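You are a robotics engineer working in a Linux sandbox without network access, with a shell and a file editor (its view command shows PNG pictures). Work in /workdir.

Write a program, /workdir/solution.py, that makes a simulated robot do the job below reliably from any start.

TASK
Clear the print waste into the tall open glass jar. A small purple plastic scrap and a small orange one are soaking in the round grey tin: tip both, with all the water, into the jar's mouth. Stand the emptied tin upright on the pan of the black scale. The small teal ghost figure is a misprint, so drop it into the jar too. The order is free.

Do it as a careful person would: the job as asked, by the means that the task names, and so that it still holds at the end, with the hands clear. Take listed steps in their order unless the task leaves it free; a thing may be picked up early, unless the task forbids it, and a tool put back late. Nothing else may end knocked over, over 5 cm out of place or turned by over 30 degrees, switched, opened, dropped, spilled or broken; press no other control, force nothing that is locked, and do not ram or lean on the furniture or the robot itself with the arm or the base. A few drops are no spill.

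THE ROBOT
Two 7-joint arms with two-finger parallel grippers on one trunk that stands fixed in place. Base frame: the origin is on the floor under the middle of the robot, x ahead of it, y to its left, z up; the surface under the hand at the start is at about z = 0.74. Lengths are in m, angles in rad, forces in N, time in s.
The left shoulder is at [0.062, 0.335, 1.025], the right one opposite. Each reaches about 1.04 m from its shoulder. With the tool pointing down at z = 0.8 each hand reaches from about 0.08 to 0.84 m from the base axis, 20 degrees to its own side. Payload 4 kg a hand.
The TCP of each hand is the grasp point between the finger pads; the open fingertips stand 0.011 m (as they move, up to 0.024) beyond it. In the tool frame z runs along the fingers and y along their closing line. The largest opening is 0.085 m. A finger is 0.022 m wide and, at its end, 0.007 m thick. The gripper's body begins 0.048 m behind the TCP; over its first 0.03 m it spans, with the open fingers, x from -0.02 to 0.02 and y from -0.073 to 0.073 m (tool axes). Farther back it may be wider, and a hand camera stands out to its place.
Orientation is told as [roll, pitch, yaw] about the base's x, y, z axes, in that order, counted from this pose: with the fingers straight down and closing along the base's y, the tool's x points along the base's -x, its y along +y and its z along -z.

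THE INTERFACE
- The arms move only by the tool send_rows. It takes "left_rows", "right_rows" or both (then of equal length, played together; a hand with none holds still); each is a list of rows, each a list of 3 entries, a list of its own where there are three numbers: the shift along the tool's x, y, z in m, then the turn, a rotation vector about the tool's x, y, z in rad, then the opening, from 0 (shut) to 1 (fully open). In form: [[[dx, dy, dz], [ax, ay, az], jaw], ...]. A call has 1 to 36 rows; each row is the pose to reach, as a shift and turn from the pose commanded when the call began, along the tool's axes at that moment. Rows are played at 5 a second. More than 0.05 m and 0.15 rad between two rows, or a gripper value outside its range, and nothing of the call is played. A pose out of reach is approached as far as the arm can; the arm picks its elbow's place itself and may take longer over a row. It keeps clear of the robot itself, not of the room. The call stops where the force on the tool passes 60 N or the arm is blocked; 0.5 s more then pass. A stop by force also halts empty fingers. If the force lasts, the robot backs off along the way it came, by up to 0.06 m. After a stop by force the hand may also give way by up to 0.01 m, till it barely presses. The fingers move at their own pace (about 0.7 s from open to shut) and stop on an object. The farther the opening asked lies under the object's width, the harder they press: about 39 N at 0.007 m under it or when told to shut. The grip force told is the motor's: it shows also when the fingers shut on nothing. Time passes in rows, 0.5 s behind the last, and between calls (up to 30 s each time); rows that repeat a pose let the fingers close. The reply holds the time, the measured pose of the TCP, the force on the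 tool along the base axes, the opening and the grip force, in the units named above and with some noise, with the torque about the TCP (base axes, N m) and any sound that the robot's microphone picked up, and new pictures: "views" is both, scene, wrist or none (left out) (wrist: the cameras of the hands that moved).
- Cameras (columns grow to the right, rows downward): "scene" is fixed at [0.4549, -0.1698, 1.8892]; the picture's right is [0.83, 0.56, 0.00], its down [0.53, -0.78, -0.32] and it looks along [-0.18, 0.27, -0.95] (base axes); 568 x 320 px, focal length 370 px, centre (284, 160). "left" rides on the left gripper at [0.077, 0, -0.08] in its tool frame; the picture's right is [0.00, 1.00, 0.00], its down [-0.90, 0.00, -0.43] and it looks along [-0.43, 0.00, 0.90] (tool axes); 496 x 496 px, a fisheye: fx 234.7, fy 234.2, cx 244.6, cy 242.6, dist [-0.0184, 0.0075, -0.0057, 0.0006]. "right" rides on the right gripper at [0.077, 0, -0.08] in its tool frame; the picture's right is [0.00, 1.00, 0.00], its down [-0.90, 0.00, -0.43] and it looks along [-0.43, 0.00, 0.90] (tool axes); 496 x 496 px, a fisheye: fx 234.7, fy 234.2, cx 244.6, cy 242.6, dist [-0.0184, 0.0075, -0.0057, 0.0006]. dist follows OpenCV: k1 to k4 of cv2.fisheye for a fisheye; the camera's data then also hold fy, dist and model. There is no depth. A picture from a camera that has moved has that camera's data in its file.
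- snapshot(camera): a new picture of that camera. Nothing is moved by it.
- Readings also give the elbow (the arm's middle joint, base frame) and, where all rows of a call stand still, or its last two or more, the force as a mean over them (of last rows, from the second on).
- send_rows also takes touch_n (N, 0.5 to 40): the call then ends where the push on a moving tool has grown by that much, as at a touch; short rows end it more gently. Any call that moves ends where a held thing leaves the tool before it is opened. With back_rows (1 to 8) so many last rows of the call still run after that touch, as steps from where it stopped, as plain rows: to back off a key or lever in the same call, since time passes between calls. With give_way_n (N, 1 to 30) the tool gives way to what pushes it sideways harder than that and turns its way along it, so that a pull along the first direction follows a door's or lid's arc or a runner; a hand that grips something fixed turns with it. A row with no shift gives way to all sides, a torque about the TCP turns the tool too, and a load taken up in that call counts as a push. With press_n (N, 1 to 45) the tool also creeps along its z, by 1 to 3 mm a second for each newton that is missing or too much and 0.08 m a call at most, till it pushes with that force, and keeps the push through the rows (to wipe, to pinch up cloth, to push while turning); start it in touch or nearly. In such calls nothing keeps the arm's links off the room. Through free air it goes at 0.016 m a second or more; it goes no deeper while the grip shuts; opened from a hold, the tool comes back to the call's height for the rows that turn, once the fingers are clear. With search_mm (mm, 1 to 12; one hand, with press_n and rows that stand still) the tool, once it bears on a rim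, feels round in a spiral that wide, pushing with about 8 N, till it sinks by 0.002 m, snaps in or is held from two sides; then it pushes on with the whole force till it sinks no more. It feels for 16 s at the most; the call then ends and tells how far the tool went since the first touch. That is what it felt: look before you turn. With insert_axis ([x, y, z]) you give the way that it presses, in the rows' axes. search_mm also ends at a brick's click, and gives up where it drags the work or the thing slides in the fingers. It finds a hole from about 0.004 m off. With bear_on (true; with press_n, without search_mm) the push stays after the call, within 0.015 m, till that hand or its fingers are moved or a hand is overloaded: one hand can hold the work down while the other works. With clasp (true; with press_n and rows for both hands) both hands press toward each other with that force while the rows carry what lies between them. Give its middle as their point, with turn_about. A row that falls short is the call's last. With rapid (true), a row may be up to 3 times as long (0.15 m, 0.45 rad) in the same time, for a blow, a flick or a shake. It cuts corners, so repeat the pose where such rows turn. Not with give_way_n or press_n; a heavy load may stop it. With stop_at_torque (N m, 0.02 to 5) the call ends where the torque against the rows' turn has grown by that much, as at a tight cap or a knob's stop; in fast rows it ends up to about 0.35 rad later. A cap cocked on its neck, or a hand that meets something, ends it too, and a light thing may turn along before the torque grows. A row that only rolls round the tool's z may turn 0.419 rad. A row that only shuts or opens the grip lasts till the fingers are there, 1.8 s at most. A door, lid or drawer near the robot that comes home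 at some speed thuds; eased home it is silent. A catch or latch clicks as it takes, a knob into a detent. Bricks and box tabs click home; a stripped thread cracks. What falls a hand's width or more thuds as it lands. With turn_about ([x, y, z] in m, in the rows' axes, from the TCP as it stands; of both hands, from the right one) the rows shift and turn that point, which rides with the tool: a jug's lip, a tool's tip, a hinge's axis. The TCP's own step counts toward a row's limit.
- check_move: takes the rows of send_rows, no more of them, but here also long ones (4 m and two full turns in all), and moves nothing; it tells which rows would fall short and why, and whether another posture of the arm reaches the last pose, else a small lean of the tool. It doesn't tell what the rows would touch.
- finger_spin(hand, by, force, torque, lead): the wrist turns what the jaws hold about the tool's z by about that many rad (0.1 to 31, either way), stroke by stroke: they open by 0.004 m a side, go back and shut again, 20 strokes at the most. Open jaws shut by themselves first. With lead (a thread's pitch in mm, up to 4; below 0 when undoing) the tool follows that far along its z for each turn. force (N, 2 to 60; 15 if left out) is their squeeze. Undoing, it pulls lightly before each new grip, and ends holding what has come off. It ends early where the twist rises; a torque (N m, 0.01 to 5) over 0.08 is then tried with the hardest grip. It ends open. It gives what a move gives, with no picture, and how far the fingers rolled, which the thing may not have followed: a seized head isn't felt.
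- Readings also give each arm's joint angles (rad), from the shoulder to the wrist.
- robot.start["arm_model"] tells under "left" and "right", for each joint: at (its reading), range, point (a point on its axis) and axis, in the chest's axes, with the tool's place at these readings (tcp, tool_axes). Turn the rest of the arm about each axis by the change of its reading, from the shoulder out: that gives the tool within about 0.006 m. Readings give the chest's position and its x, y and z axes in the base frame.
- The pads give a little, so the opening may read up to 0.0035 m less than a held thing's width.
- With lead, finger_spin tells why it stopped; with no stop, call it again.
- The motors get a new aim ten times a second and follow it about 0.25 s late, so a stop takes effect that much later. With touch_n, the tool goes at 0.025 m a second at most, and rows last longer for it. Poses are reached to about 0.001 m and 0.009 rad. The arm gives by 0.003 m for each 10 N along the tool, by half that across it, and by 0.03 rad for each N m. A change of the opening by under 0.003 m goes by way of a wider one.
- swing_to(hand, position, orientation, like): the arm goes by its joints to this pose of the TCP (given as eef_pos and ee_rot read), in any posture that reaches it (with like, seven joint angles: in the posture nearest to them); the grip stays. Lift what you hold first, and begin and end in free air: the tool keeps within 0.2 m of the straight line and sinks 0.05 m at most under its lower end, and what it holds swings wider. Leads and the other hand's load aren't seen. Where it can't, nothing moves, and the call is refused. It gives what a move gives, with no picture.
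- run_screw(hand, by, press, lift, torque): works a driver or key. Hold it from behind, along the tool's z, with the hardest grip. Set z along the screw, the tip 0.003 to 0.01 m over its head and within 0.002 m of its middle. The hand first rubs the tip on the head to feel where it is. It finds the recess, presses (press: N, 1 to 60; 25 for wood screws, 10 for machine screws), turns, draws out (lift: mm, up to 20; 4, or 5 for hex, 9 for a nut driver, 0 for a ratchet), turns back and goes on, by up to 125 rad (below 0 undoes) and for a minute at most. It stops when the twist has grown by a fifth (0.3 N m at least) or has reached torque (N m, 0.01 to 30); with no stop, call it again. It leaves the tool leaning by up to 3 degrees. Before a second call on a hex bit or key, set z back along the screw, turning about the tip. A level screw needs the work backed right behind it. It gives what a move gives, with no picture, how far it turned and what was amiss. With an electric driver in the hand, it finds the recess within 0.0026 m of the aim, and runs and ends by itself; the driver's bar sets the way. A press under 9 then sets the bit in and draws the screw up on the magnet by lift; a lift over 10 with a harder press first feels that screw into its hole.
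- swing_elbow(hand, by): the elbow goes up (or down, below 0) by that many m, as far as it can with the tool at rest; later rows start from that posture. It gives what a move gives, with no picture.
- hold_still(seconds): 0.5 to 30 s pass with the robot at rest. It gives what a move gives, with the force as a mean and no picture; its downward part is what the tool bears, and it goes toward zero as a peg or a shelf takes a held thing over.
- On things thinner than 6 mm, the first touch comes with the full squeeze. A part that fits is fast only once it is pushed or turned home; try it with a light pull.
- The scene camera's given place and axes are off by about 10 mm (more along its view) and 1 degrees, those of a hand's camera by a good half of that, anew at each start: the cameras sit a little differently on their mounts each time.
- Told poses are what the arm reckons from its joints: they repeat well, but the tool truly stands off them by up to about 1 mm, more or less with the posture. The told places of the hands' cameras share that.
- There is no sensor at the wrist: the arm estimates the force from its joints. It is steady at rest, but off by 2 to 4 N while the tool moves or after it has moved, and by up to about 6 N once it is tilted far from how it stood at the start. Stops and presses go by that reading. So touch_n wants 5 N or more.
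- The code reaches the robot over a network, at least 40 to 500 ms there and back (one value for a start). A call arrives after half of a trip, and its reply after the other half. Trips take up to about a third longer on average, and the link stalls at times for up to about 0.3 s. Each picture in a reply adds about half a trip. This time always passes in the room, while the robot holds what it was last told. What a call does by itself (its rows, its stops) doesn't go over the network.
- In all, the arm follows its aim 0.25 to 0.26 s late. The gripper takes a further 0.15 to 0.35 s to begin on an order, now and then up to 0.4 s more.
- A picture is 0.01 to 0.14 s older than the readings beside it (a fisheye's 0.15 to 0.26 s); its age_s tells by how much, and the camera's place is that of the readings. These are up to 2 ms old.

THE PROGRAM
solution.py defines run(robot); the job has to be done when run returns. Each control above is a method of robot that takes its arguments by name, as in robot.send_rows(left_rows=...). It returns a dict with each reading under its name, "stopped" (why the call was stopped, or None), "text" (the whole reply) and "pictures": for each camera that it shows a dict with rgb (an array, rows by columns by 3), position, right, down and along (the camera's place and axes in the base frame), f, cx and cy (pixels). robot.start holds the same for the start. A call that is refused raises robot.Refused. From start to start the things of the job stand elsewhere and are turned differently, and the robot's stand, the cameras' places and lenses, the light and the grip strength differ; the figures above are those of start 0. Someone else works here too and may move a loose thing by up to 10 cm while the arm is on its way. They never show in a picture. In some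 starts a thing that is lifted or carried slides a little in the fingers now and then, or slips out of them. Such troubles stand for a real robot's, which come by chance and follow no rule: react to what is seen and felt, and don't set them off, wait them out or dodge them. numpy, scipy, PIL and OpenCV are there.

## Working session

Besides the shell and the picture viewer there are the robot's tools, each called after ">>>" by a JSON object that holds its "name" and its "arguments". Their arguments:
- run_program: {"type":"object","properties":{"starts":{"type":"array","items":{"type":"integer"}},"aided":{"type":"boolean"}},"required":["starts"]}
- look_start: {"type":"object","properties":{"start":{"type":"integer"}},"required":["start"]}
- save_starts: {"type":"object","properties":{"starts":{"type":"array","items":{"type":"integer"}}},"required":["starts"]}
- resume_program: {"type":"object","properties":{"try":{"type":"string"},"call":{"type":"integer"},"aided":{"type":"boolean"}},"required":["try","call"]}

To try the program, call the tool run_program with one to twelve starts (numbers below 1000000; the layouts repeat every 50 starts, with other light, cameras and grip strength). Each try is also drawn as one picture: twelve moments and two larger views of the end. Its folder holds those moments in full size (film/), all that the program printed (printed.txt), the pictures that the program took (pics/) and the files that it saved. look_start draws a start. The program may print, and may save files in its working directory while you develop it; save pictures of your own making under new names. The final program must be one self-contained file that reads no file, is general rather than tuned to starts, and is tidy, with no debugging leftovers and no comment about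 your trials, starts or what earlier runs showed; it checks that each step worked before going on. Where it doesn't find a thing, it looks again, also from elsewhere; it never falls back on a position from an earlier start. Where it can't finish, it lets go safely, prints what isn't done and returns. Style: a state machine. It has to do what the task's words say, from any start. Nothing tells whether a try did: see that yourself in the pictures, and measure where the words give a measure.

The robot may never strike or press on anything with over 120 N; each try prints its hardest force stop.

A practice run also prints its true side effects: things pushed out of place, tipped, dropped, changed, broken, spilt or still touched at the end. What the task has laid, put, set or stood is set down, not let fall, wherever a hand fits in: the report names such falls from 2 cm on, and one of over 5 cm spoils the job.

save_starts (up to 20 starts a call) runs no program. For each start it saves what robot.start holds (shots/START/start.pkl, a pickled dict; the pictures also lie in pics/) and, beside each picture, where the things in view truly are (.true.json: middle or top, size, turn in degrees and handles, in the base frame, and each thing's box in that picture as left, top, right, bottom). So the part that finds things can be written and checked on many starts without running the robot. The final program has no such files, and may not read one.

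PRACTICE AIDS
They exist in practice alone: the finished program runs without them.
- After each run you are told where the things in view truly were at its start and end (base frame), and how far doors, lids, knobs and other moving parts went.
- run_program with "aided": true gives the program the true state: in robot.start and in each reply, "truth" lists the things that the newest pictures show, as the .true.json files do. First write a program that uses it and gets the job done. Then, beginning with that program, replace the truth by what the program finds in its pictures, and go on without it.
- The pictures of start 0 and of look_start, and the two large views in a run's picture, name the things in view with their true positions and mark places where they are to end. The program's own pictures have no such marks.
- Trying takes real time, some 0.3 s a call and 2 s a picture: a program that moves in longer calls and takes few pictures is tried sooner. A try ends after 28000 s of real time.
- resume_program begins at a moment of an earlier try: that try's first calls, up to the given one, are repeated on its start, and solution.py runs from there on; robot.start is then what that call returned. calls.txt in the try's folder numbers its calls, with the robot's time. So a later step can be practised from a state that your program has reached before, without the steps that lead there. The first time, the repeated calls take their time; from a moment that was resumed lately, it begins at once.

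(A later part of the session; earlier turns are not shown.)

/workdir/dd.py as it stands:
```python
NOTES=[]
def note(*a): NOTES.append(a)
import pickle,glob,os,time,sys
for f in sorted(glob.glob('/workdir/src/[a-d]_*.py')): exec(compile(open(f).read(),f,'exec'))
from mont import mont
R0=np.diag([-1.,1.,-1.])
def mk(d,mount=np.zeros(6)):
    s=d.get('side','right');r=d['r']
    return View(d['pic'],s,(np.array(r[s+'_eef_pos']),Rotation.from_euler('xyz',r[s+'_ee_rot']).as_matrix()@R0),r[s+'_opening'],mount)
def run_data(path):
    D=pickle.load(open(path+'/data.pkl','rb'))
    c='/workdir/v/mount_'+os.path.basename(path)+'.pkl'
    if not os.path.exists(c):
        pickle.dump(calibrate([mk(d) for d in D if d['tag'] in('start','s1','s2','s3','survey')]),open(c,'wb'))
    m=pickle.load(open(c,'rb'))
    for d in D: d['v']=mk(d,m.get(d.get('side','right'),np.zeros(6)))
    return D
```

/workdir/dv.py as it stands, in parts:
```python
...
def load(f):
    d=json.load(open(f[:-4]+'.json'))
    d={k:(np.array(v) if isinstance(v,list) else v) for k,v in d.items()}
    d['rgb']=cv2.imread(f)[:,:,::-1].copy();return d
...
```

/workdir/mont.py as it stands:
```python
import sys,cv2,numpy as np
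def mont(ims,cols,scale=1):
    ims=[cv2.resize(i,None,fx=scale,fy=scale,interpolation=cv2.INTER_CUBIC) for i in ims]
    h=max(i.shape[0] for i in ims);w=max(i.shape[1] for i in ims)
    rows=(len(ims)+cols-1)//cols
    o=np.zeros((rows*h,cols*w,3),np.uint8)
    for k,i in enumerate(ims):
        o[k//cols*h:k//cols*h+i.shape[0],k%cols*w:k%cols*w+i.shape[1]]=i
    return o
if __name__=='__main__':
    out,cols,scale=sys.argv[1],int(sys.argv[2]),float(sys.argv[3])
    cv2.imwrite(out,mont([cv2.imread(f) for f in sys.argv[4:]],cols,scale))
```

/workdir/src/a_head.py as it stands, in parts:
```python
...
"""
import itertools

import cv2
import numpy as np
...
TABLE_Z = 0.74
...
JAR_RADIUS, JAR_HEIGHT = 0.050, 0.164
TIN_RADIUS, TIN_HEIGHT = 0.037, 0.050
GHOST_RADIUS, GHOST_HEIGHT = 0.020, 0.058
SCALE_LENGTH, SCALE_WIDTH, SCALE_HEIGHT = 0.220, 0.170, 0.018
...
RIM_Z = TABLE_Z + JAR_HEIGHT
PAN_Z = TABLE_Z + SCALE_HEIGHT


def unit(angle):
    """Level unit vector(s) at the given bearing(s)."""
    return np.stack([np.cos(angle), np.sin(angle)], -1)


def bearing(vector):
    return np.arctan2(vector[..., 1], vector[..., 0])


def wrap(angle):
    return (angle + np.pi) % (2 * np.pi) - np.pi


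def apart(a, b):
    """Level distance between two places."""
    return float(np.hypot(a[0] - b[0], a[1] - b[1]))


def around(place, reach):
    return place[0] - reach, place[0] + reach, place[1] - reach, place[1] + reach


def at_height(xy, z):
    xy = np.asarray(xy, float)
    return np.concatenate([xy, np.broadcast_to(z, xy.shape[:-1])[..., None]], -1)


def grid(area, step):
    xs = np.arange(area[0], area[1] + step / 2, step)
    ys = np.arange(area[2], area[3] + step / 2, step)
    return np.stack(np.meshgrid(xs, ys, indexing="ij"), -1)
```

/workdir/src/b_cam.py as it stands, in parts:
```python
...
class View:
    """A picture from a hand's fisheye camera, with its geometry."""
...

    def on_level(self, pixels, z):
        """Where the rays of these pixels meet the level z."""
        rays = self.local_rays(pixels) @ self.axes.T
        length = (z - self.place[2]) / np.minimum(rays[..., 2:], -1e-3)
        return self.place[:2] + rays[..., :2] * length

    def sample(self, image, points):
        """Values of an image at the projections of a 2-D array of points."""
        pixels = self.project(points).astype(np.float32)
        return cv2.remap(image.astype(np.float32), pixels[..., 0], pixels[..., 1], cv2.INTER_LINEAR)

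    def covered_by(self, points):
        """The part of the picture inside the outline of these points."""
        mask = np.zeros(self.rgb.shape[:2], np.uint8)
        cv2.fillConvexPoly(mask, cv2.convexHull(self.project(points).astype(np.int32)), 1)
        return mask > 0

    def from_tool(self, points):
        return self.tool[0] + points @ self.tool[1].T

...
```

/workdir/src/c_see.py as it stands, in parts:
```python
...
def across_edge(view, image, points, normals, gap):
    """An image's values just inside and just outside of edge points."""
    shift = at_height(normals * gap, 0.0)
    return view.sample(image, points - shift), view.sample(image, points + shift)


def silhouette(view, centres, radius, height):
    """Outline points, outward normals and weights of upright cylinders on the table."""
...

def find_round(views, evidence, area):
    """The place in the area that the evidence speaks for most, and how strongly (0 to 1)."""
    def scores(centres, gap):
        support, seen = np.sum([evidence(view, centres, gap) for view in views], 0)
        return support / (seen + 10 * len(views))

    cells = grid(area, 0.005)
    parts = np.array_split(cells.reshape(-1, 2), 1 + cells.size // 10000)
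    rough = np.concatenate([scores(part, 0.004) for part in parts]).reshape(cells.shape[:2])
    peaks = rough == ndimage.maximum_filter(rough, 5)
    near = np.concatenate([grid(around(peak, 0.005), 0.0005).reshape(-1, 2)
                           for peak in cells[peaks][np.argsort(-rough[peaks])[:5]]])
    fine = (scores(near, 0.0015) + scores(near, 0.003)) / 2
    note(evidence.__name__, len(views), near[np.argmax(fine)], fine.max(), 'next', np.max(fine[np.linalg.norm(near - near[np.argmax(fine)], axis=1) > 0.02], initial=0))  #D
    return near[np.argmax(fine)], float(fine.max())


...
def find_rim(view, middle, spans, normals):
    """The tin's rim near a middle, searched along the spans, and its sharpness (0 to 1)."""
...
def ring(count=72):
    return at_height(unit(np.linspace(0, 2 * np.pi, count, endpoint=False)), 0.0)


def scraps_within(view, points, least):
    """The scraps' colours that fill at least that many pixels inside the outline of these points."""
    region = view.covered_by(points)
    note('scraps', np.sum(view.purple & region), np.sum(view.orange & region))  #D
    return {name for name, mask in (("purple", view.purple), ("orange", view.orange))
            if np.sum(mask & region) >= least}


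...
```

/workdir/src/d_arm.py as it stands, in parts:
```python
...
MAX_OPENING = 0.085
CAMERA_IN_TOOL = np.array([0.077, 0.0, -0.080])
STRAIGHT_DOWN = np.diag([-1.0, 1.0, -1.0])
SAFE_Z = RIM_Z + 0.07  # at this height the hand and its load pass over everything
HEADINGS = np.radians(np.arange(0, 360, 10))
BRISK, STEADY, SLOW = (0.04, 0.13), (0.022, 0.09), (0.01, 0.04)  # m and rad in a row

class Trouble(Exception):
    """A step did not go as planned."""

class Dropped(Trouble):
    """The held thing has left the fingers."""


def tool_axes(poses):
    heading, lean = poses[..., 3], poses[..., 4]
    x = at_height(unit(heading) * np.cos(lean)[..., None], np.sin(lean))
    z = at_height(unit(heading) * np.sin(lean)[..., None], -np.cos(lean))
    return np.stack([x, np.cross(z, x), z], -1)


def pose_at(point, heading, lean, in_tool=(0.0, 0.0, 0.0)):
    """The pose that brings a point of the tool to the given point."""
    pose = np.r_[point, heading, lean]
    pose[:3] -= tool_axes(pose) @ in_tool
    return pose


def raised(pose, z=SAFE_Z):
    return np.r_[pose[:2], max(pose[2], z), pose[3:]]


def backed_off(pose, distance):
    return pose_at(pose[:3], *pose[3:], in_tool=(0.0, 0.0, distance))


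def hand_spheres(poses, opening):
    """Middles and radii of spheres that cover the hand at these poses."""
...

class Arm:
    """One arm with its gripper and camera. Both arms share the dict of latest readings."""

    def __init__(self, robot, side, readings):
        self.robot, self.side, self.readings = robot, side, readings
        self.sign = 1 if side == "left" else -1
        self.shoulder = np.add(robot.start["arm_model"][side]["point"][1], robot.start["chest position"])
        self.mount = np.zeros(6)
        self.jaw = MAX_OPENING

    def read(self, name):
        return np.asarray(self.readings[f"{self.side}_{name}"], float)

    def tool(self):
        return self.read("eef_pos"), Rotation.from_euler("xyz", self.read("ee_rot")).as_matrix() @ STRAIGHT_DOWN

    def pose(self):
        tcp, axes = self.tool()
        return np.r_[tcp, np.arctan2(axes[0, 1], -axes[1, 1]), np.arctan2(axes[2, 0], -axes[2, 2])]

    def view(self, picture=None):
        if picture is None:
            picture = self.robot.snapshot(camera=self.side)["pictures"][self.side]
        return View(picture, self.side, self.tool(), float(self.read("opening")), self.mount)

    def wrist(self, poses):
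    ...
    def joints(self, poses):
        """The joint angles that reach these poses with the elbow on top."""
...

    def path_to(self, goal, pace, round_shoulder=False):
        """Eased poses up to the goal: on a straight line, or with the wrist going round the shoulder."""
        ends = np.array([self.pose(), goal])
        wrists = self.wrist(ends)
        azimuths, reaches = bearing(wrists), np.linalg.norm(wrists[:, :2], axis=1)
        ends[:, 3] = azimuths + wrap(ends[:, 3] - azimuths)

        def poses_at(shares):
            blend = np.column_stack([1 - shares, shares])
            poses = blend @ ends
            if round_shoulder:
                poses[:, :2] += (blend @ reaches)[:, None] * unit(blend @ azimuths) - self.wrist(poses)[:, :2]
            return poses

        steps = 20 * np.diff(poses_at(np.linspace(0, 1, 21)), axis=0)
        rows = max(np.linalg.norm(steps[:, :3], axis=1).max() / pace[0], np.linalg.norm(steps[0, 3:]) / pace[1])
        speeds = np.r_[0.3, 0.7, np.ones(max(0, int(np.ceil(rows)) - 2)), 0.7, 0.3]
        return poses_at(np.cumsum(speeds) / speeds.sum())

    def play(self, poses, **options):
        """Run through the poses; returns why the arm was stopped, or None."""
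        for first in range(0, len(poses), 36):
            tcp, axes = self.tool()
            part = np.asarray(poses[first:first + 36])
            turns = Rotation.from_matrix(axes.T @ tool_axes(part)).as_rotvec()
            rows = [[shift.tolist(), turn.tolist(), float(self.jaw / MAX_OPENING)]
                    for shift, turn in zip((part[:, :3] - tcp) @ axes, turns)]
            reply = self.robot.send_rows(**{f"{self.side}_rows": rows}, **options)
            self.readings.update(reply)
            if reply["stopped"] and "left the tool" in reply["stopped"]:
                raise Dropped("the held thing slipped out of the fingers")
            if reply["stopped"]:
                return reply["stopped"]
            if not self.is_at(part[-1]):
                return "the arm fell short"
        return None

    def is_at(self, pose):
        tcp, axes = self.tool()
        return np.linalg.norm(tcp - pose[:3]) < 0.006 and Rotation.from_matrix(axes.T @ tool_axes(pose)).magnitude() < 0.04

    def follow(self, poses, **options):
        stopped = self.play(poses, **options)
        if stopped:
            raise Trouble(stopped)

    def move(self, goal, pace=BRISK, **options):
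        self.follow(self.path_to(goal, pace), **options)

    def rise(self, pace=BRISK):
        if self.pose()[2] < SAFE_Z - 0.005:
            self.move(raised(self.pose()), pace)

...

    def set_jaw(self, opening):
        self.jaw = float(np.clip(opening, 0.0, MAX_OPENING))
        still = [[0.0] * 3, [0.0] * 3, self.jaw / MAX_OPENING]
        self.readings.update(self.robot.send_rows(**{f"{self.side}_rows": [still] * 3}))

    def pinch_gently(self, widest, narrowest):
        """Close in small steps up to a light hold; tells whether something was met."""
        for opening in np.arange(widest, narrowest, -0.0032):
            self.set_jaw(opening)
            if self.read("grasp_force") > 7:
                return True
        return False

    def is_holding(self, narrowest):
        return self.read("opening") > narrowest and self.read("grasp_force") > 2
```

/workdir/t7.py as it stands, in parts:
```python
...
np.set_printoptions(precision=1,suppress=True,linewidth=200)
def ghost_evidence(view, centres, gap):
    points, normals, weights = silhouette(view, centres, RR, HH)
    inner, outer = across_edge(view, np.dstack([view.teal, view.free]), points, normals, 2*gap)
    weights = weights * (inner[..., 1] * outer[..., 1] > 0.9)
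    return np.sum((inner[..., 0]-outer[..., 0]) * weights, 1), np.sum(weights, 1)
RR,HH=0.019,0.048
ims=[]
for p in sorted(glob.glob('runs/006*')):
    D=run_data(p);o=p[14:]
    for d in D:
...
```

View /workdir/v/a.png

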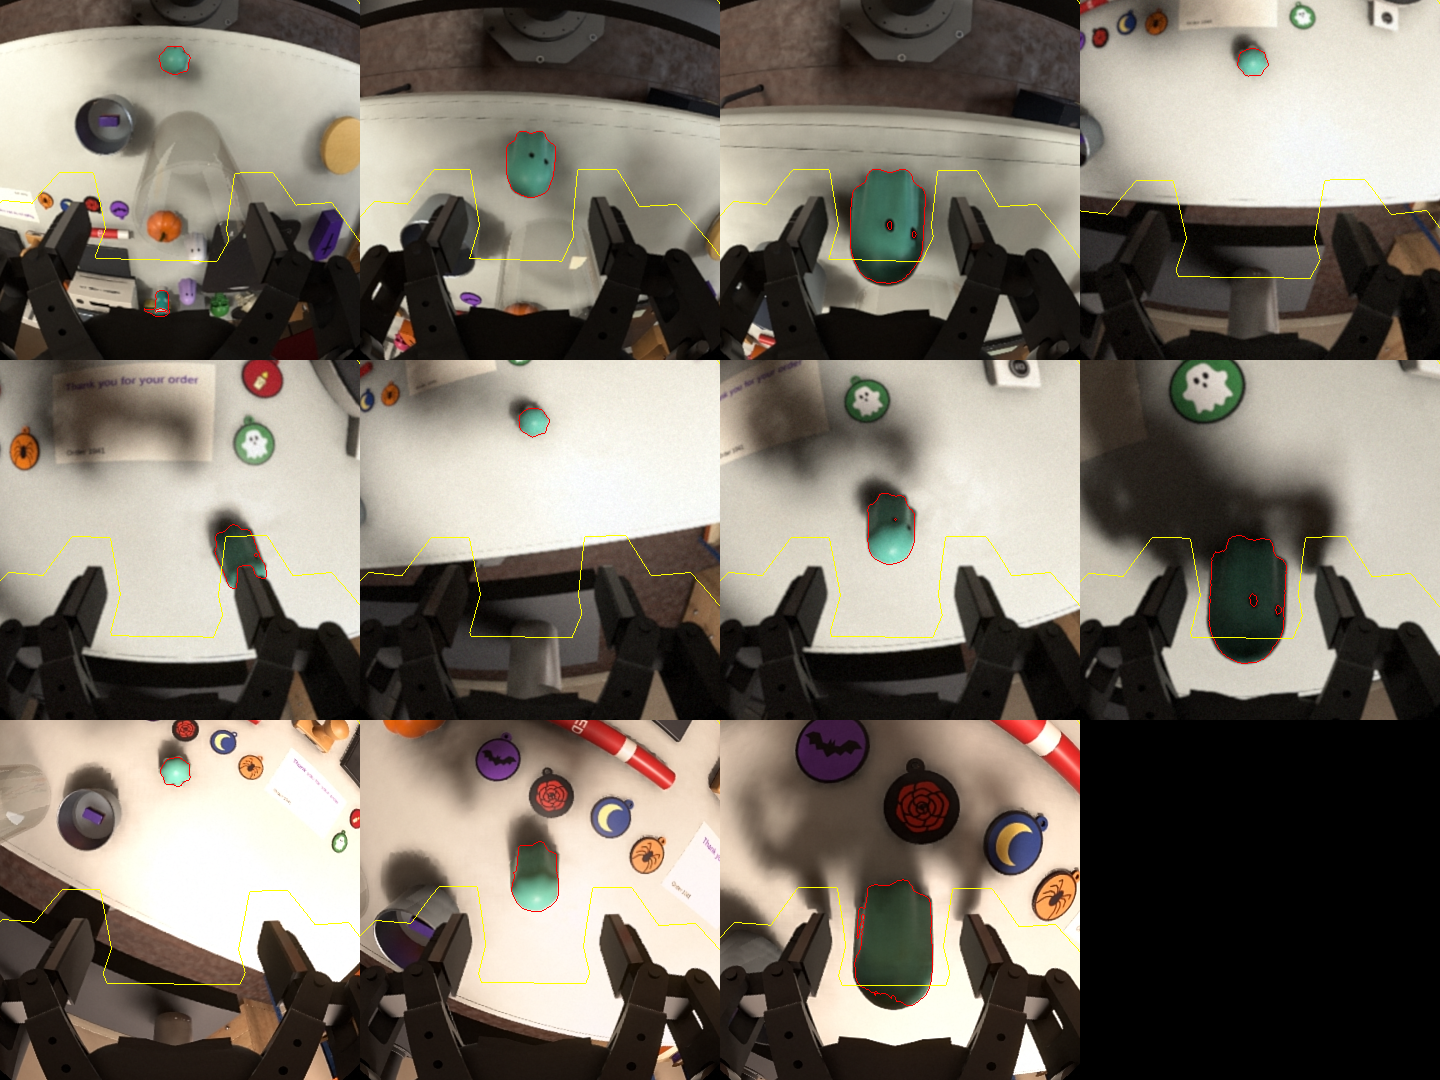

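```bash
cd /workdir && python3 - <<'E'
import re
p='src/c_see.py';s=open(p).read()
s=s.replace('''def find_round(views''','''def ghost_evidence(view, centres, gap):
    """The standing ghost is teal up to its outline; its dome counts as a lower flat top."""
    points, normals, weights = silhouette(view, centres, 0.95 * GHOST_RADIUS, GHOST_HEIGHT - GHOST_RADIUS / 2)
    inner, outer = across_edge(view, np.dstack([view.teal, view.free]), points, normals, 2 * gap)
    weights = weights * (inner[..., 1] * outer[..., 1] > 0.9)
    return np.sum((inner[..., 0] - outer[..., 0]) * weights, 1), np.sum(weights, 1)


def find_round(views''')
open(p,'w').write(s)
p='src/b_cam.py';s=open(p).read()
a=s.index('    def on_level');b=s.index('    def sample')
s=s[:a]+s[b:]
open(p,'w').write(s)
p='src/a_head.py';s=open(p).read()
s=s.replace('import itertools\n','import itertools\nfrom collections import Counter\n')
open(p,'w').write(s)

p='src/d_arm.py';s=open(p).read()
s=s.replace('''HEADINGS = np.radians(np.arange(0, 360, 10))
''','''SWING_Z = SAFE_Z + 0.05
STAND_OFF = 0.07  # where the fingers start from, and go back to, along their own axis
SAFE_TILT = np.radians(35)  # the full tin spills nothing at this tilt
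''')
s=s.replace('''def backed_off(pose, distance):''','''def backed_off(pose, distance=STAND_OFF):''')
s=s.replace('''class Arm:
''','''class HeldTin:
    """How the tin sits in the fingers, in the tool's frame. It is upright at the lean it was taken with."""

    def __init__(self, lean):
        self.lean = lean
        self.forward, self.left, self.up = tool_axes(np.r_[0.0, 0.0, 0.0, 0.0, lean])
        self.normals = ring() @ [self.forward, self.left, self.up]
        self.rim = (TIN_HEIGHT - GRIP_HEIGHT) * self.up

    def lip(self):
        return self.rim + TIN_RADIUS * self.forward

    def foot(self):
        return self.rim - TIN_HEIGHT * self.up

    def measure(self, view):
        """Follow a slide in the fingers; tells whether the rim was seen."""
        tcp, axes = view.tool
        spans = 0.025 * np.array([self.forward, self.up]) @ axes.T
        rim, sharpness = find_rim(view, view.from_tool(self.rim), spans, self.normals @ axes.T)
        note('held rim', np.array([self.forward, self.up]) @ ((rim - tcp) @ axes) * 1000, sharpness)  #D
        if sharpness > 0.52:
            self.rim = (rim - tcp) @ axes
        return sharpness > 0.52

    def scraps(self, view):
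        return scraps_within(view, view.from_tool(self.rim + 0.9 * TIN_RADIUS * self.normals), 40)


class Arm:
''')
s=s.replace('''        self.jaw = MAX_OPENING

''','''        self.jaw = MAX_OPENING
        self.tin = None  # a HeldTin while the tin is carried

''')
s=s.replace('''        return View(picture, self.side, self.tool(), float(self.read("opening")), self.mount)
''','''        view = View(picture, self.side, self.tool(), float(self.read("opening")), self.mount)
        keep(self, picture)  #D
        if self.tin:
            view.free &= ~view.covered_by(view.from_tool(self.tin.rim + 1.1 * TIN_RADIUS * self.tin.normals))
        return view
''')
a=s.index('    def rise(self');b=s.index('    def set_jaw')
s=s[:a]+'''    def rise(self, z=SAFE_Z):
        if self.pose()[2] < z - 0.01:
            self.move(raised(self.pose(), z))

    def swing(self, goal):
        """Go by the joints to above the goal, into the posture with the elbow on top."""
        self.rise(SWING_Z)
        goal = raised(goal, SWING_Z)
        orientation = Rotation.from_matrix(tool_axes(goal) @ STRAIGHT_DOWN).as_euler("xyz")
        self.report(self.robot.swing_to(hand=self.side, position=goal[:3].tolist(),
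                                        orientation=orientation.tolist(), like=self.joints(goal).tolist()))

    def is_wound_up(self):
        """Whether the shoulder or the wrist has flipped over, or is about to."""
        angles = self.read("joint angles")
        return angles[1] < 0.15 or np.abs(angles - self.joints(self.pose()))[::2].max() > 1.6

    def travel(self, goal):
        """Go to a pose over the top of everything; a held tin stays upright enough."""
        self.rise()
        if self.tin:
            goal = np.r_[goal[:4], np.clip(goal[4], self.tin.lean - SAFE_TILT, self.tin.lean)]
            self.follow(self.path_to(raised(goal), round_shoulder=True))
        elif self.is_wound_up() or self.play(self.path_to(raised(goal), round_shoulder=True)):
            self.swing(goal)
        if not self.is_at(goal):
            self.move(goal)

    def lower_to_touch(self, goal):
        """Bring the load down on what is under it, which it should meet at the goal."""
        self.move(goal + [0, 0, 0.015, 0, 0], STEADY)
        for _ in range(2):
            touched = self.play(self.path_to(goal - [0, 0, 0.012, 0, 0], CREEP), touch_n=6)
            note('touch', (self.pose()[2] - goal[2]) * 1000, self.read("contact_force"))  #D
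            if touched and self.pose()[2] < goal[2] + 0.009:
                return
        if not touched:
            raise Trouble("nothing was felt under the load")

    def let_go(self):
        """Open the fingers and draw them back along themselves, then up."""
        self.set_jaw(MAX_OPENING)
        self.tin = None
        if self.pose()[2] < SAFE_Z - 0.01:
            self.move(backed_off(self.pose()), SLOW)
        self.rise()

'''+s[b:]
s=s.replace('''BRISK, STEADY, SLOW = (0.04, 0.13), (0.022, 0.09), (0.01, 0.04)''','''BRISK, STEADY, SLOW, CREEP = (0.04, 0.13), (0.02, 0.09), (0.01, 0.04), (0.003, 0.02)''')
s=s.replace('''    def path_to(self, goal, pace, round_shoulder=False):
        """Eased poses up to the goal: on a straight line, or with the wrist going round the shoulder."""
''','''    def path_to(self, goal, pace=None, round_shoulder=False):
        """Eased poses up to the goal: on a straight line, or with the wrist going round the shoulder."""
        pace = pace or (STEADY if self.is_holding() else BRISK)
''')
s=s.replace('''            reply = self.robot.send_rows(**{f"{self.side}_rows": rows}, **options)
            self.readings.update(reply)
            if reply["stopped"] and "left the tool" in reply["stopped"]:
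                raise Dropped("the held thing slipped out of the fingers")
            if reply["stopped"]:
                return reply["stopped"]
            if not self.is_at(part[-1]):
                return "the arm fell short"
        return None
''','''            stopped = self.report(self.robot.send_rows(**{f"{self.side}_rows": rows}, **options))
            if stopped or not self.is_at(part[-1]):
                return stopped or "the arm fell short"
        return None

    def report(self, reply):
        """Take in a reply's readings; returns why the call was stopped, or None."""
        self.readings.update(reply)
        if "left the tool" in (reply["stopped"] or ""):
            raise Trouble("the held thing slipped out of the fingers")
        return reply["stopped"]
''')
s=s.replace('''class Dropped(Trouble):
    """The held thing has left the fingers."""


''','')
s=s.replace("def move(self, goal, pace=BRISK, **options)","def move(self, goal, pace=None, **options)")
s=s.replace('''narrowest, -0.0032)''','''narrowest, -0.002)''')
s=s.replace('''    def is_holding(self, narrowest):
        return self.read("opening") > narrowest and self.read("grasp_force") > 2
''','''    def is_holding(self):
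        return self.jaw < MAX_OPENING and self.read("opening") > 0.015 and self.read("grasp_force") > 2
''')
open(p,'w').write(s)
p='src/a_head.py';s=open(p).read()
s=s.replace('PAN_Z = TABLE_Z + SCALE_HEIGHT\n','PAN_Z = TABLE_Z + SCALE_HEIGHT\nGRIP_HEIGHT = 0.028  # of the TCP over what the gripped thing stands on\n')
open(p,'w').write(s)
E
cat > src/e_plan.py <<'E'
# ---------------------------------------------------------------- planning

SIZES = {"jar": (JAR_RADIUS, JAR_HEIGHT), "tin": (TIN_RADIUS, TIN_HEIGHT), "ghost": (GHOST_RADIUS, GHOST_HEIGHT)}
HEADINGS = np.radians(np.arange(0, 360, 10))
TIN_LEANS = np.radians([45, 35])
EMPTY_TILT = np.radians(130)
LIP_SHORT = 0.012  # the stream leaves the lip forward, so the lip stays short of the jar's middle


class Table:
    """Where things were last seen, and the choice of the hand's ways among them."""

    def __init__(self):
        self.places = {}
        self.clutter = cKDTree(np.zeros((1, 3)))

    def distance(self, points, ignore=None):
        """From these points to the nearest thing on the table."""
        gaps = [self.clutter.query(points, distance_upper_bound=0.2)[0]]
        for name in (SIZES.keys() & self.places.keys()) - {ignore}:
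            radius, height = SIZES[name]
            beside = np.linalg.norm(points[..., :2] - self.places[name], axis=-1) - radius
            gaps.append(np.hypot(np.maximum(beside, 0), np.maximum(points[..., 2] - TABLE_Z - height, 0)))
        return np.min(gaps, 0)

    def free_spot(self, name):
        """The place with room around it that is nearest to where a thing was taken from."""
        spots = grid(around(self.places[name], 0.06), 0.01).reshape(-1, 2)
        room = np.minimum(self.distance(at_height(spots, TABLE_Z), ignore=name), 0.07)
        return spots[np.argmax(room - 0.3 * np.linalg.norm(spots - self.places[name], axis=1))]

    def best(self, arm, paths, costs=0.0, opening=MAX_OPENING, ignore=None):
        """The merit (over 0 if usable) and poses of the path with most room for the joints and the hand."""
        paths = np.array(paths)
        middles, radii = hand_spheres(paths, opening)
        room = np.tanh((self.distance(middles, ignore) - radii).min((1, 2)) / 0.015)
        ease = np.tanh(arm.ease(paths).min(1) / 0.35)
        merits = np.minimum(room, ease) * (1 + 0.1 * (room + ease)) * np.exp(-np.asarray(costs))
        return merits.max(), paths[np.argmax(merits)]

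    def viewpoint(self, arm, place, lean, heading=None):
        """A pose with the camera straight over a place, near a heading (or the hand's own)."""
        heading = arm.pose()[3] if heading is None else heading
        options = np.array([(heading + turn, lean + extra) for turn in HEADINGS for extra in (0.0, 0.3, 0.6)])
        paths = [[pose_at(np.r_[place, SAFE_Z + 0.1], *option, CAMERA_IN_TOOL)] for option in options]
        return self.best(arm, paths, 0.3 * np.abs(wrap(options - [heading, lean])).sum(1))[1][0]

    def approach(self, arm, point, headings, leans, ignore):
        """The way in for open fingers round a thing, or back out from it."""
        poses = np.array([np.r_[point, heading, lean] for heading in headings for lean in leans])
        paths = [[raised(backed_off(pose)), backed_off(pose), backed_off(pose, STAND_OFF / 2), pose] for pose in poses]
        return self.best(arm, paths, 0.6 * np.abs(poses[:, 4] - leans[0]), ignore=ignore)

    def ghost_grip(self, arm, axis):
        """The axis is the bearing of a lying ghost, None for a standing one."""
        headings = HEADINGS if axis is None else axis + np.add.outer([0, np.pi], [0, -0.15, 0.15]).ravel()
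        point = np.r_[self.places["ghost"], TABLE_Z + GRIP_HEIGHT - (0.0 if axis is None else 0.004)]
        return self.approach(arm, point, headings, (0.0, -0.25, 0.25, -0.5, 0.5), "ghost")

    def ghost_drop(self, arm):
        poses = np.array([np.r_[self.places["jar"], RIM_Z + 0.004 + 0.02 * abs(np.sin(lean)), heading, lean]
                          for heading in HEADINGS for lean in (0.0, -0.25, 0.25, 0.5, 0.75)])
        turns = np.abs(wrap(poses[:, 3] - bearing(self.places["jar"] - arm.shoulder[:2])))
        return self.best(arm, [[raised(pose), pose] for pose in poses],
                         0.4 * np.abs(poses[:, 4]) + 0.05 * turns, ignore="jar")

    def tin_grip(self, arm, lean, level):
        return self.approach(arm, np.r_[self.places["tin"], level + GRIP_HEIGHT], HEADINGS, [lean], "tin")

    def tin_stand(self, arm, lean):
        return self.approach(arm, np.r_[self.places["pan"], PAN_Z + GRIP_HEIGHT], HEADINGS, [lean], "tin")

    def pour_poses(self, tin, heading, tilts):
        """Poses that tilt the tin forward about its lip, which sinks toward the jar's mouth."""
        lip = self.places["jar"] - LIP_SHORT * unit(heading)
        return np.array([pose_at(np.r_[lip, RIM_Z + 0.02 + 0.055 * max(np.cos(tilt), 0.0)],
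                                 heading, tin.lean - tilt, tin.lip()) for tilt in tilts])

    def pour(self, arm, tin):
        tilts = np.linspace(SAFE_TILT, EMPTY_TILT, 7)
        return self.best(arm, [self.pour_poses(tin, heading, tilts) for heading in HEADINGS], opening=2 * TIN_RADIUS)

    def plan_ghost(self, arms, axis):
        """The arm (the first, unless another is clearly better) and the grip for the ghost."""
        plans = []
        for arm, liking in zip(arms, (1.0, 0.8)):
            merit, path = self.ghost_grip(arm, axis)
            plans.append((liking * min(merit, self.ghost_drop(arm)[0]), arm, path[-1]))
        note('plan ghost', [(p[0], p[1].side, p[2][3:]) for p in plans])  #D
        return usable(max(plans, key=lambda plan: plan[0]), "take the ghost to the jar")

    def plan_tin(self, arms, level, to_pour):
        """The arm and the grip that serve for all that is still to be done with the tin."""
        plans = []
        for (arm, liking), lean in itertools.product(zip(arms, (1.0, 0.9)), TIN_LEANS):
            merit, path = self.tin_grip(arm, lean, level)
            merits = [merit, 1.5 * self.tin_stand(arm, lean)[0], self.pour(arm, HeldTin(lean))[0] if to_pour else merit]
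            plans.append((liking * lean / TIN_LEANS[0] * min(merits), arm, path[-1]))
            note('plan tin', arm.side, path[-1][3:], np.array(merits))  #D
        return usable(max(plans, key=lambda plan: plan[0]), "take the tin")


def usable(plan, purpose):
    """A plan without its merit, if that is good enough."""
    if plan[0] < 0.05:
        raise Trouble(f"there is no free way to {purpose}")
    return plan[1:] if len(plan) > 2 else plan[1]


E
sed -i 's/\[a-d\]_/[a-e]_/' dd.py
cat > t8.py <<'E'
from dd import *
import json
np.set_printoptions(precision=2,suppress=True,linewidth=200)
class Rb: pass
rng=np.random.default_rng(int(sys.argv[1]));mv=float(sys.argv[2])
def things(s):
    T={}
    for f in glob.glob(f'shots/{s}/pics/*.true.json'):
        j=json.load(open(f));j=j if isinstance(j,list) else j.get('things',j)
        for t in j: T[(t['name'],tuple(t.get('centre',t.get('top'))))]=t
    return list(T.values())
for s in range(35):
    st=pickle.load(open(f'shots/{s}/start.pkl','rb'));rb=Rb();rb.start=st;R=dict(st)
    arms=[Arm(rb,x,R) for x in('right','left')];T=things(s);tb=Table()
    g=lambda n:[np.array(t.get('centre',t.get('top'))[:2]) for t in T if t['name']==n]
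    try:
        tin=g('scrap tin')[0];pan=tin+[0.288,0.25]
        tb.places=dict(tin=tin,jar=g('glass storage jar')[0],pan=pan,ghost=[p for p in g('small ghost figurine') if min(apart(p,pan+o) for o in([-0.069,-0.113],[0.073,-0.115]))>0.006][0])
    except IndexError: print(s,'missing');continue
    pts=[]
    for t in T:
        c=np.array(t.get('centre',t.get('top')))
        if 'centre' in t and 'size' in t and min(apart(c,p) for p in tb.places.values())>0.03 and 0.74<c[2]<0.9 and max(t['size'])<0.15:
            pts+=list(np.r_[c[:2],2*c[2]-0.74]+ring(8)*min(t['size'][:2])/2)
    if pts: tb.clutter=cKDTree(pts)
    if mv:
        for k in range(50):
            n=rng.choice(['jar','tin','ghost']);p=tb.places[n]+mv*unit(rng.uniform(0,7))
            if p[0]>0.26 and all(apart(p,tb.places[m])>SIZES[m][0]+SIZES[n][0]+0.015 for m in SIZES if m!=n) and tb.clutter.query(np.r_[p,0.76])[0]>SIZES[n][0]+0.01: tb.places[n]=p;break
    t=time.time();o=f"{s} {len(pts)} "
    try:
        a,gp=tb.plan_ghost(arms,None);m,d=tb.ghost_drop(a);o+=f"G {a.side[0]} {tb.ghost_grip(a,None)[0]:.2f} {gp[3:]} drop {m:.2f} {d[-1][3:]}"
        a,tp=tb.plan_tin(arms,TABLE_Z,True);m,p=tb.pour(a,HeldTin(tp[4]));m2,sp=tb.tin_stand(a,tp[4])
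        o+=f" | T {a.side[0]} {tb.tin_grip(a,tp[4],TABLE_Z)[0]:.2f} {tp[3:]} pour {m:.2f} e{a.ease(p).min():.2f} {p[0][3]:.2f} stand {m2:.2f} {sp[-1][3]:.2f}"
        es=[]
        for A,B in((raised(tp),p[0]),(p[0],raised(sp[-1]))):
            a.pose=lambda:A.copy();es.append(a.ease(a.path_to(B,STEADY,True)).min())
        o+=f" travel {np.array(es)}"
    except Trouble as e: o+=str(e)+str(tb.places)
    print(o,'%.1fs'%(time.time()-t))
E
python3 t8.py 0 0
```

```text
0 24 G r 0.80 [ 0.  -0.5] drop 1.15 [1.22 0.  ] | T r 0.87 [2.44 0.79] pour 1.03 e0.47 5.41 stand 1.13 1.40 travel [0.47 0.47] 0.3s
1 16 G l 0.99 [4.71 0.25] drop 1.14 [5.76 0.  ] | T l 1.09 [4.01 0.79] pour 1.05 e0.49 1.57 stand 1.17 4.89 travel [0.59 0.6 ] 0.3s
2 0 G r 1.05 [4.36 0.  ] drop 1.05 [0.87 0.25] | T l 1.10 [4.01 0.79] pour 1.08 e0.53 1.75 stand 1.18 5.06 travel [0.61 0.62] 0.3s
3 0 G r 1.00 [4.19 0.  ] drop 1.01 [0.87 0.25] | T l 1.09 [4.01 0.79] pour 1.07 e0.51 3.84 stand 1.18 5.06 travel [0.59 0.63] 0.3s
4 0 G r 0.99 [4.36 0.  ] drop 1.17 [0.87 0.  ] | T r 0.87 [2.44 0.79] pour 1.08 e0.53 5.06 stand 1.13 1.40 travel [0.55 0.49] 0.3s
5 56 G r 1.07 [4.19 0.  ] drop 1.13 [0.87 0.  ] | T r 0.88 [2.44 0.79] pour 0.92 e0.37 5.24 stand 1.12 1.40 travel [0.37 0.37] 0.3s
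6 0 G r 0.94 [ 0.7  -0.25] drop 1.15 [1.05 0.  ] | T r 0.97 [2.44 0.79] pour 1.05 e0.49 5.24 stand 1.06 0.17 travel [0.49 0.35] 0.3s
7 0 G r 0.98 [ 0.   -0.25] drop 1.17 [0.87 0.  ] | T r 1.00 [2.09 0.79] pour 1.07 e0.52 4.89 stand 1.07 1.05 travel [0.58 0.43] 0.3s
8 0 G r 1.15 [4.36 0.  ] drop 1.08 [0.87 0.  ] | T l 1.09 [0.7  0.79] pour 1.04 e0.48 1.57 stand 1.18 5.24 travel [0.67 0.61] 0.3s
9 0 G r 1.17 [5.59 0.  ] drop 1.15 [0.87 0.  ] | T l 1.02 [0.7  0.79] pour 1.02 e0.46 1.40 stand 1.18 0.87 travel [0.68 0.72] 0.3s
10 8 G r 0.99 [ 0.52 -0.25] drop 1.17 [0.87 0.  ] | T r 0.90 [2.27 0.79] pour 1.06 e0.51 5.06 stand 1.13 0.00 travel [0.54 0.48] 0.3s
11 56 G r 0.91 [2.62 0.  ] drop 1.17 [0.7 0. ] | T r 0.73 [2.27 0.79] pour 1.08 e0.53 4.89 stand 1.16 1.40 travel [0.61 0.61] 0.3s
12 0 G r 1.04 [4.36 0.  ] drop 1.13 [0.87 0.  ] | T l 1.13 [4.19 0.79] pour 0.98 e0.42 1.40 stand 1.17 0.70 travel [0.59 0.68] 0.3s
13 8 G r 1.17 [5.76 0.  ] drop 0.93 [1.22 0.5 ] | T l 1.13 [0.52 0.79] pour 1.06 e0.51 3.84 stand 1.17 5.24 travel [0.51 0.5 ] 0.3s
14 0 G r 0.98 [ 0.   -0.25] drop 1.14 [0.87 0.  ] | T r 1.01 [2.09 0.79] pour 0.99 e0.43 5.24 stand 1.07 1.05 travel [0.43 0.39] 0.3s
15 0 G r 1.09 [0.17 0.  ] drop 1.06 [0.87 0.25] | T l 0.98 [4.01 0.79] pour 1.04 e0.48 1.75 stand 1.18 0.70 travel [0.54 0.63] 0.3s
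16 0 G r 0.96 [ 0.35 -0.25] drop 1.16 [0.87 0.  ] | T r 0.98 [2.27 0.79] pour 1.03 e0.47 5.06 stand 1.09 0.17 travel [0.47 0.41] 0.3s
17 0 G r 1.08 [5.06 0.  ] drop 0.98 [0.87 0.25] | T l 1.13 [0.52 0.79] pour 1.04 e0.48 1.75 stand 1.18 0.70 travel [0.66 0.67] 0.3s
18 0 G r 0.98 [ 0.52 -0.25] drop 1.06 [0.87 0.25] | T l 1.09 [4.01 0.79] pour 1.01 e0.45 1.57 stand 1.18 5.06 travel [0.6  0.58] 0.3s
19 8 G r 1.04 [5.59 0.  ] drop 1.15 [0.87 0.  ] | T r 0.87 [2.44 0.79] pour 1.01 e0.45 5.06 stand 1.13 1.40 travel [0.45 0.45] 0.3s
20 8 G r 0.87 [ 0.35 -0.25] drop 1.07 [0.87 0.25] | T l 1.07 [0.7  0.79] pour 1.08 e0.53 3.67 stand 1.18 5.06 travel [0.6  0.59] 0.3s
21 0 G r 1.12 [4.71 0.  ] drop 1.06 [0.87 0.25] | T l 1.03 [0.7  0.79] pour 1.05 e0.49 3.84 stand 1.18 0.87 travel [0.58 0.58] 0.3s
22 0 G r 1.13 [4.89 0.  ] drop 1.17 [0.87 0.  ] | T r 0.96 [2.27 0.79] pour 1.08 e0.54 5.06 stand 1.10 0.17 travel [0.54 0.41] 0.3s
23 0 G r 1.16 [4.54 0.  ] drop 1.03 [0.87 0.25] | T l 1.13 [0.52 0.79] pour 1.06 e0.51 1.75 stand 1.18 0.70 travel [0.61 0.62] 0.3s
24 16 G r 0.98 [ 6.11 -0.25] drop 1.05 [0.87 0.25] | T l 1.07 [0.7  0.79] pour 1.07 e0.52 1.75 stand 1.18 5.06 travel [0.56 0.64] 0.3s
25 8 G r 1.04 [5.59 0.  ] drop 1.16 [0.87 0.  ] | T r 0.87 [2.44 0.79] pour 1.06 e0.51 5.06 stand 1.13 1.40 travel [0.52 0.48] 0.3s
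26 0 G r 1.12 [5.59 0.  ] drop 1.06 [0.87 0.25] | T l 1.09 [4.01 0.79] pour 1.05 e0.49 3.84 stand 1.18 5.06 travel [0.62 0.69] 0.3s
27 72 G r 0.87 [ 0.52 -0.25] drop 1.14 [1.05 0.  ] | T r 0.97 [2.44 0.79] pour 1.01 e0.44 5.41 stand 1.06 0.17 travel [0.46 0.35] 0.3s
28 0 G r 1.01 [4.19 0.  ] drop 1.07 [0.87 0.  ] | T l 1.05 [0.7  0.79] pour 1.05 e0.49 1.57 stand 1.18 5.06 travel [0.57 0.63] 0.3s
29 0 G r 0.80 [ 0.87 -0.5 ] drop 1.07 [0.87 0.  ] | T l 0.98 [3.84 0.79] pour 1.04 e0.48 1.57 stand 1.17 0.87 travel [0.59 0.7 ] 0.3s
30 0 G r 0.99 [ 0.35 -0.25] drop 1.17 [0.87 0.  ] | T r 0.86 [2.44 0.79] pour 1.07 e0.52 5.06 stand 1.13 1.40 travel [0.55 0.49] 0.3s
31 16 G r 1.16 [2.62 0.  ] drop 1.03 [0.87 0.25] | T l 1.02 [0.7  0.79] pour 1.06 e0.51 3.84 stand 1.18 0.87 travel [0.6 0.6] 0.3s
32 0 G r 0.90 [ 0.   -0.25] drop 1.17 [0.87 0.  ] | T r 0.90 [2.27 0.79] pour 1.07 e0.52 5.06 stand 1.13 0.00 travel [0.54 0.48] 0.3s
33 0 G r 1.16 [5.59 0.  ] drop 1.07 [0.87 0.25] | T l 1.09 [0.7  0.79] pour 1.03 e0.47 1.57 stand 1.18 5.24 travel [0.65 0.63] 0.3s
34 8 G r 1.10 [5.41 0.  ] drop 1.16 [1.05 0.  ] | T l 1.13 [4.19 0.79] pour 0.97 e0.41 1.22 stand 1.18 0.70 travel [0.53 0.61] 0.3s
```

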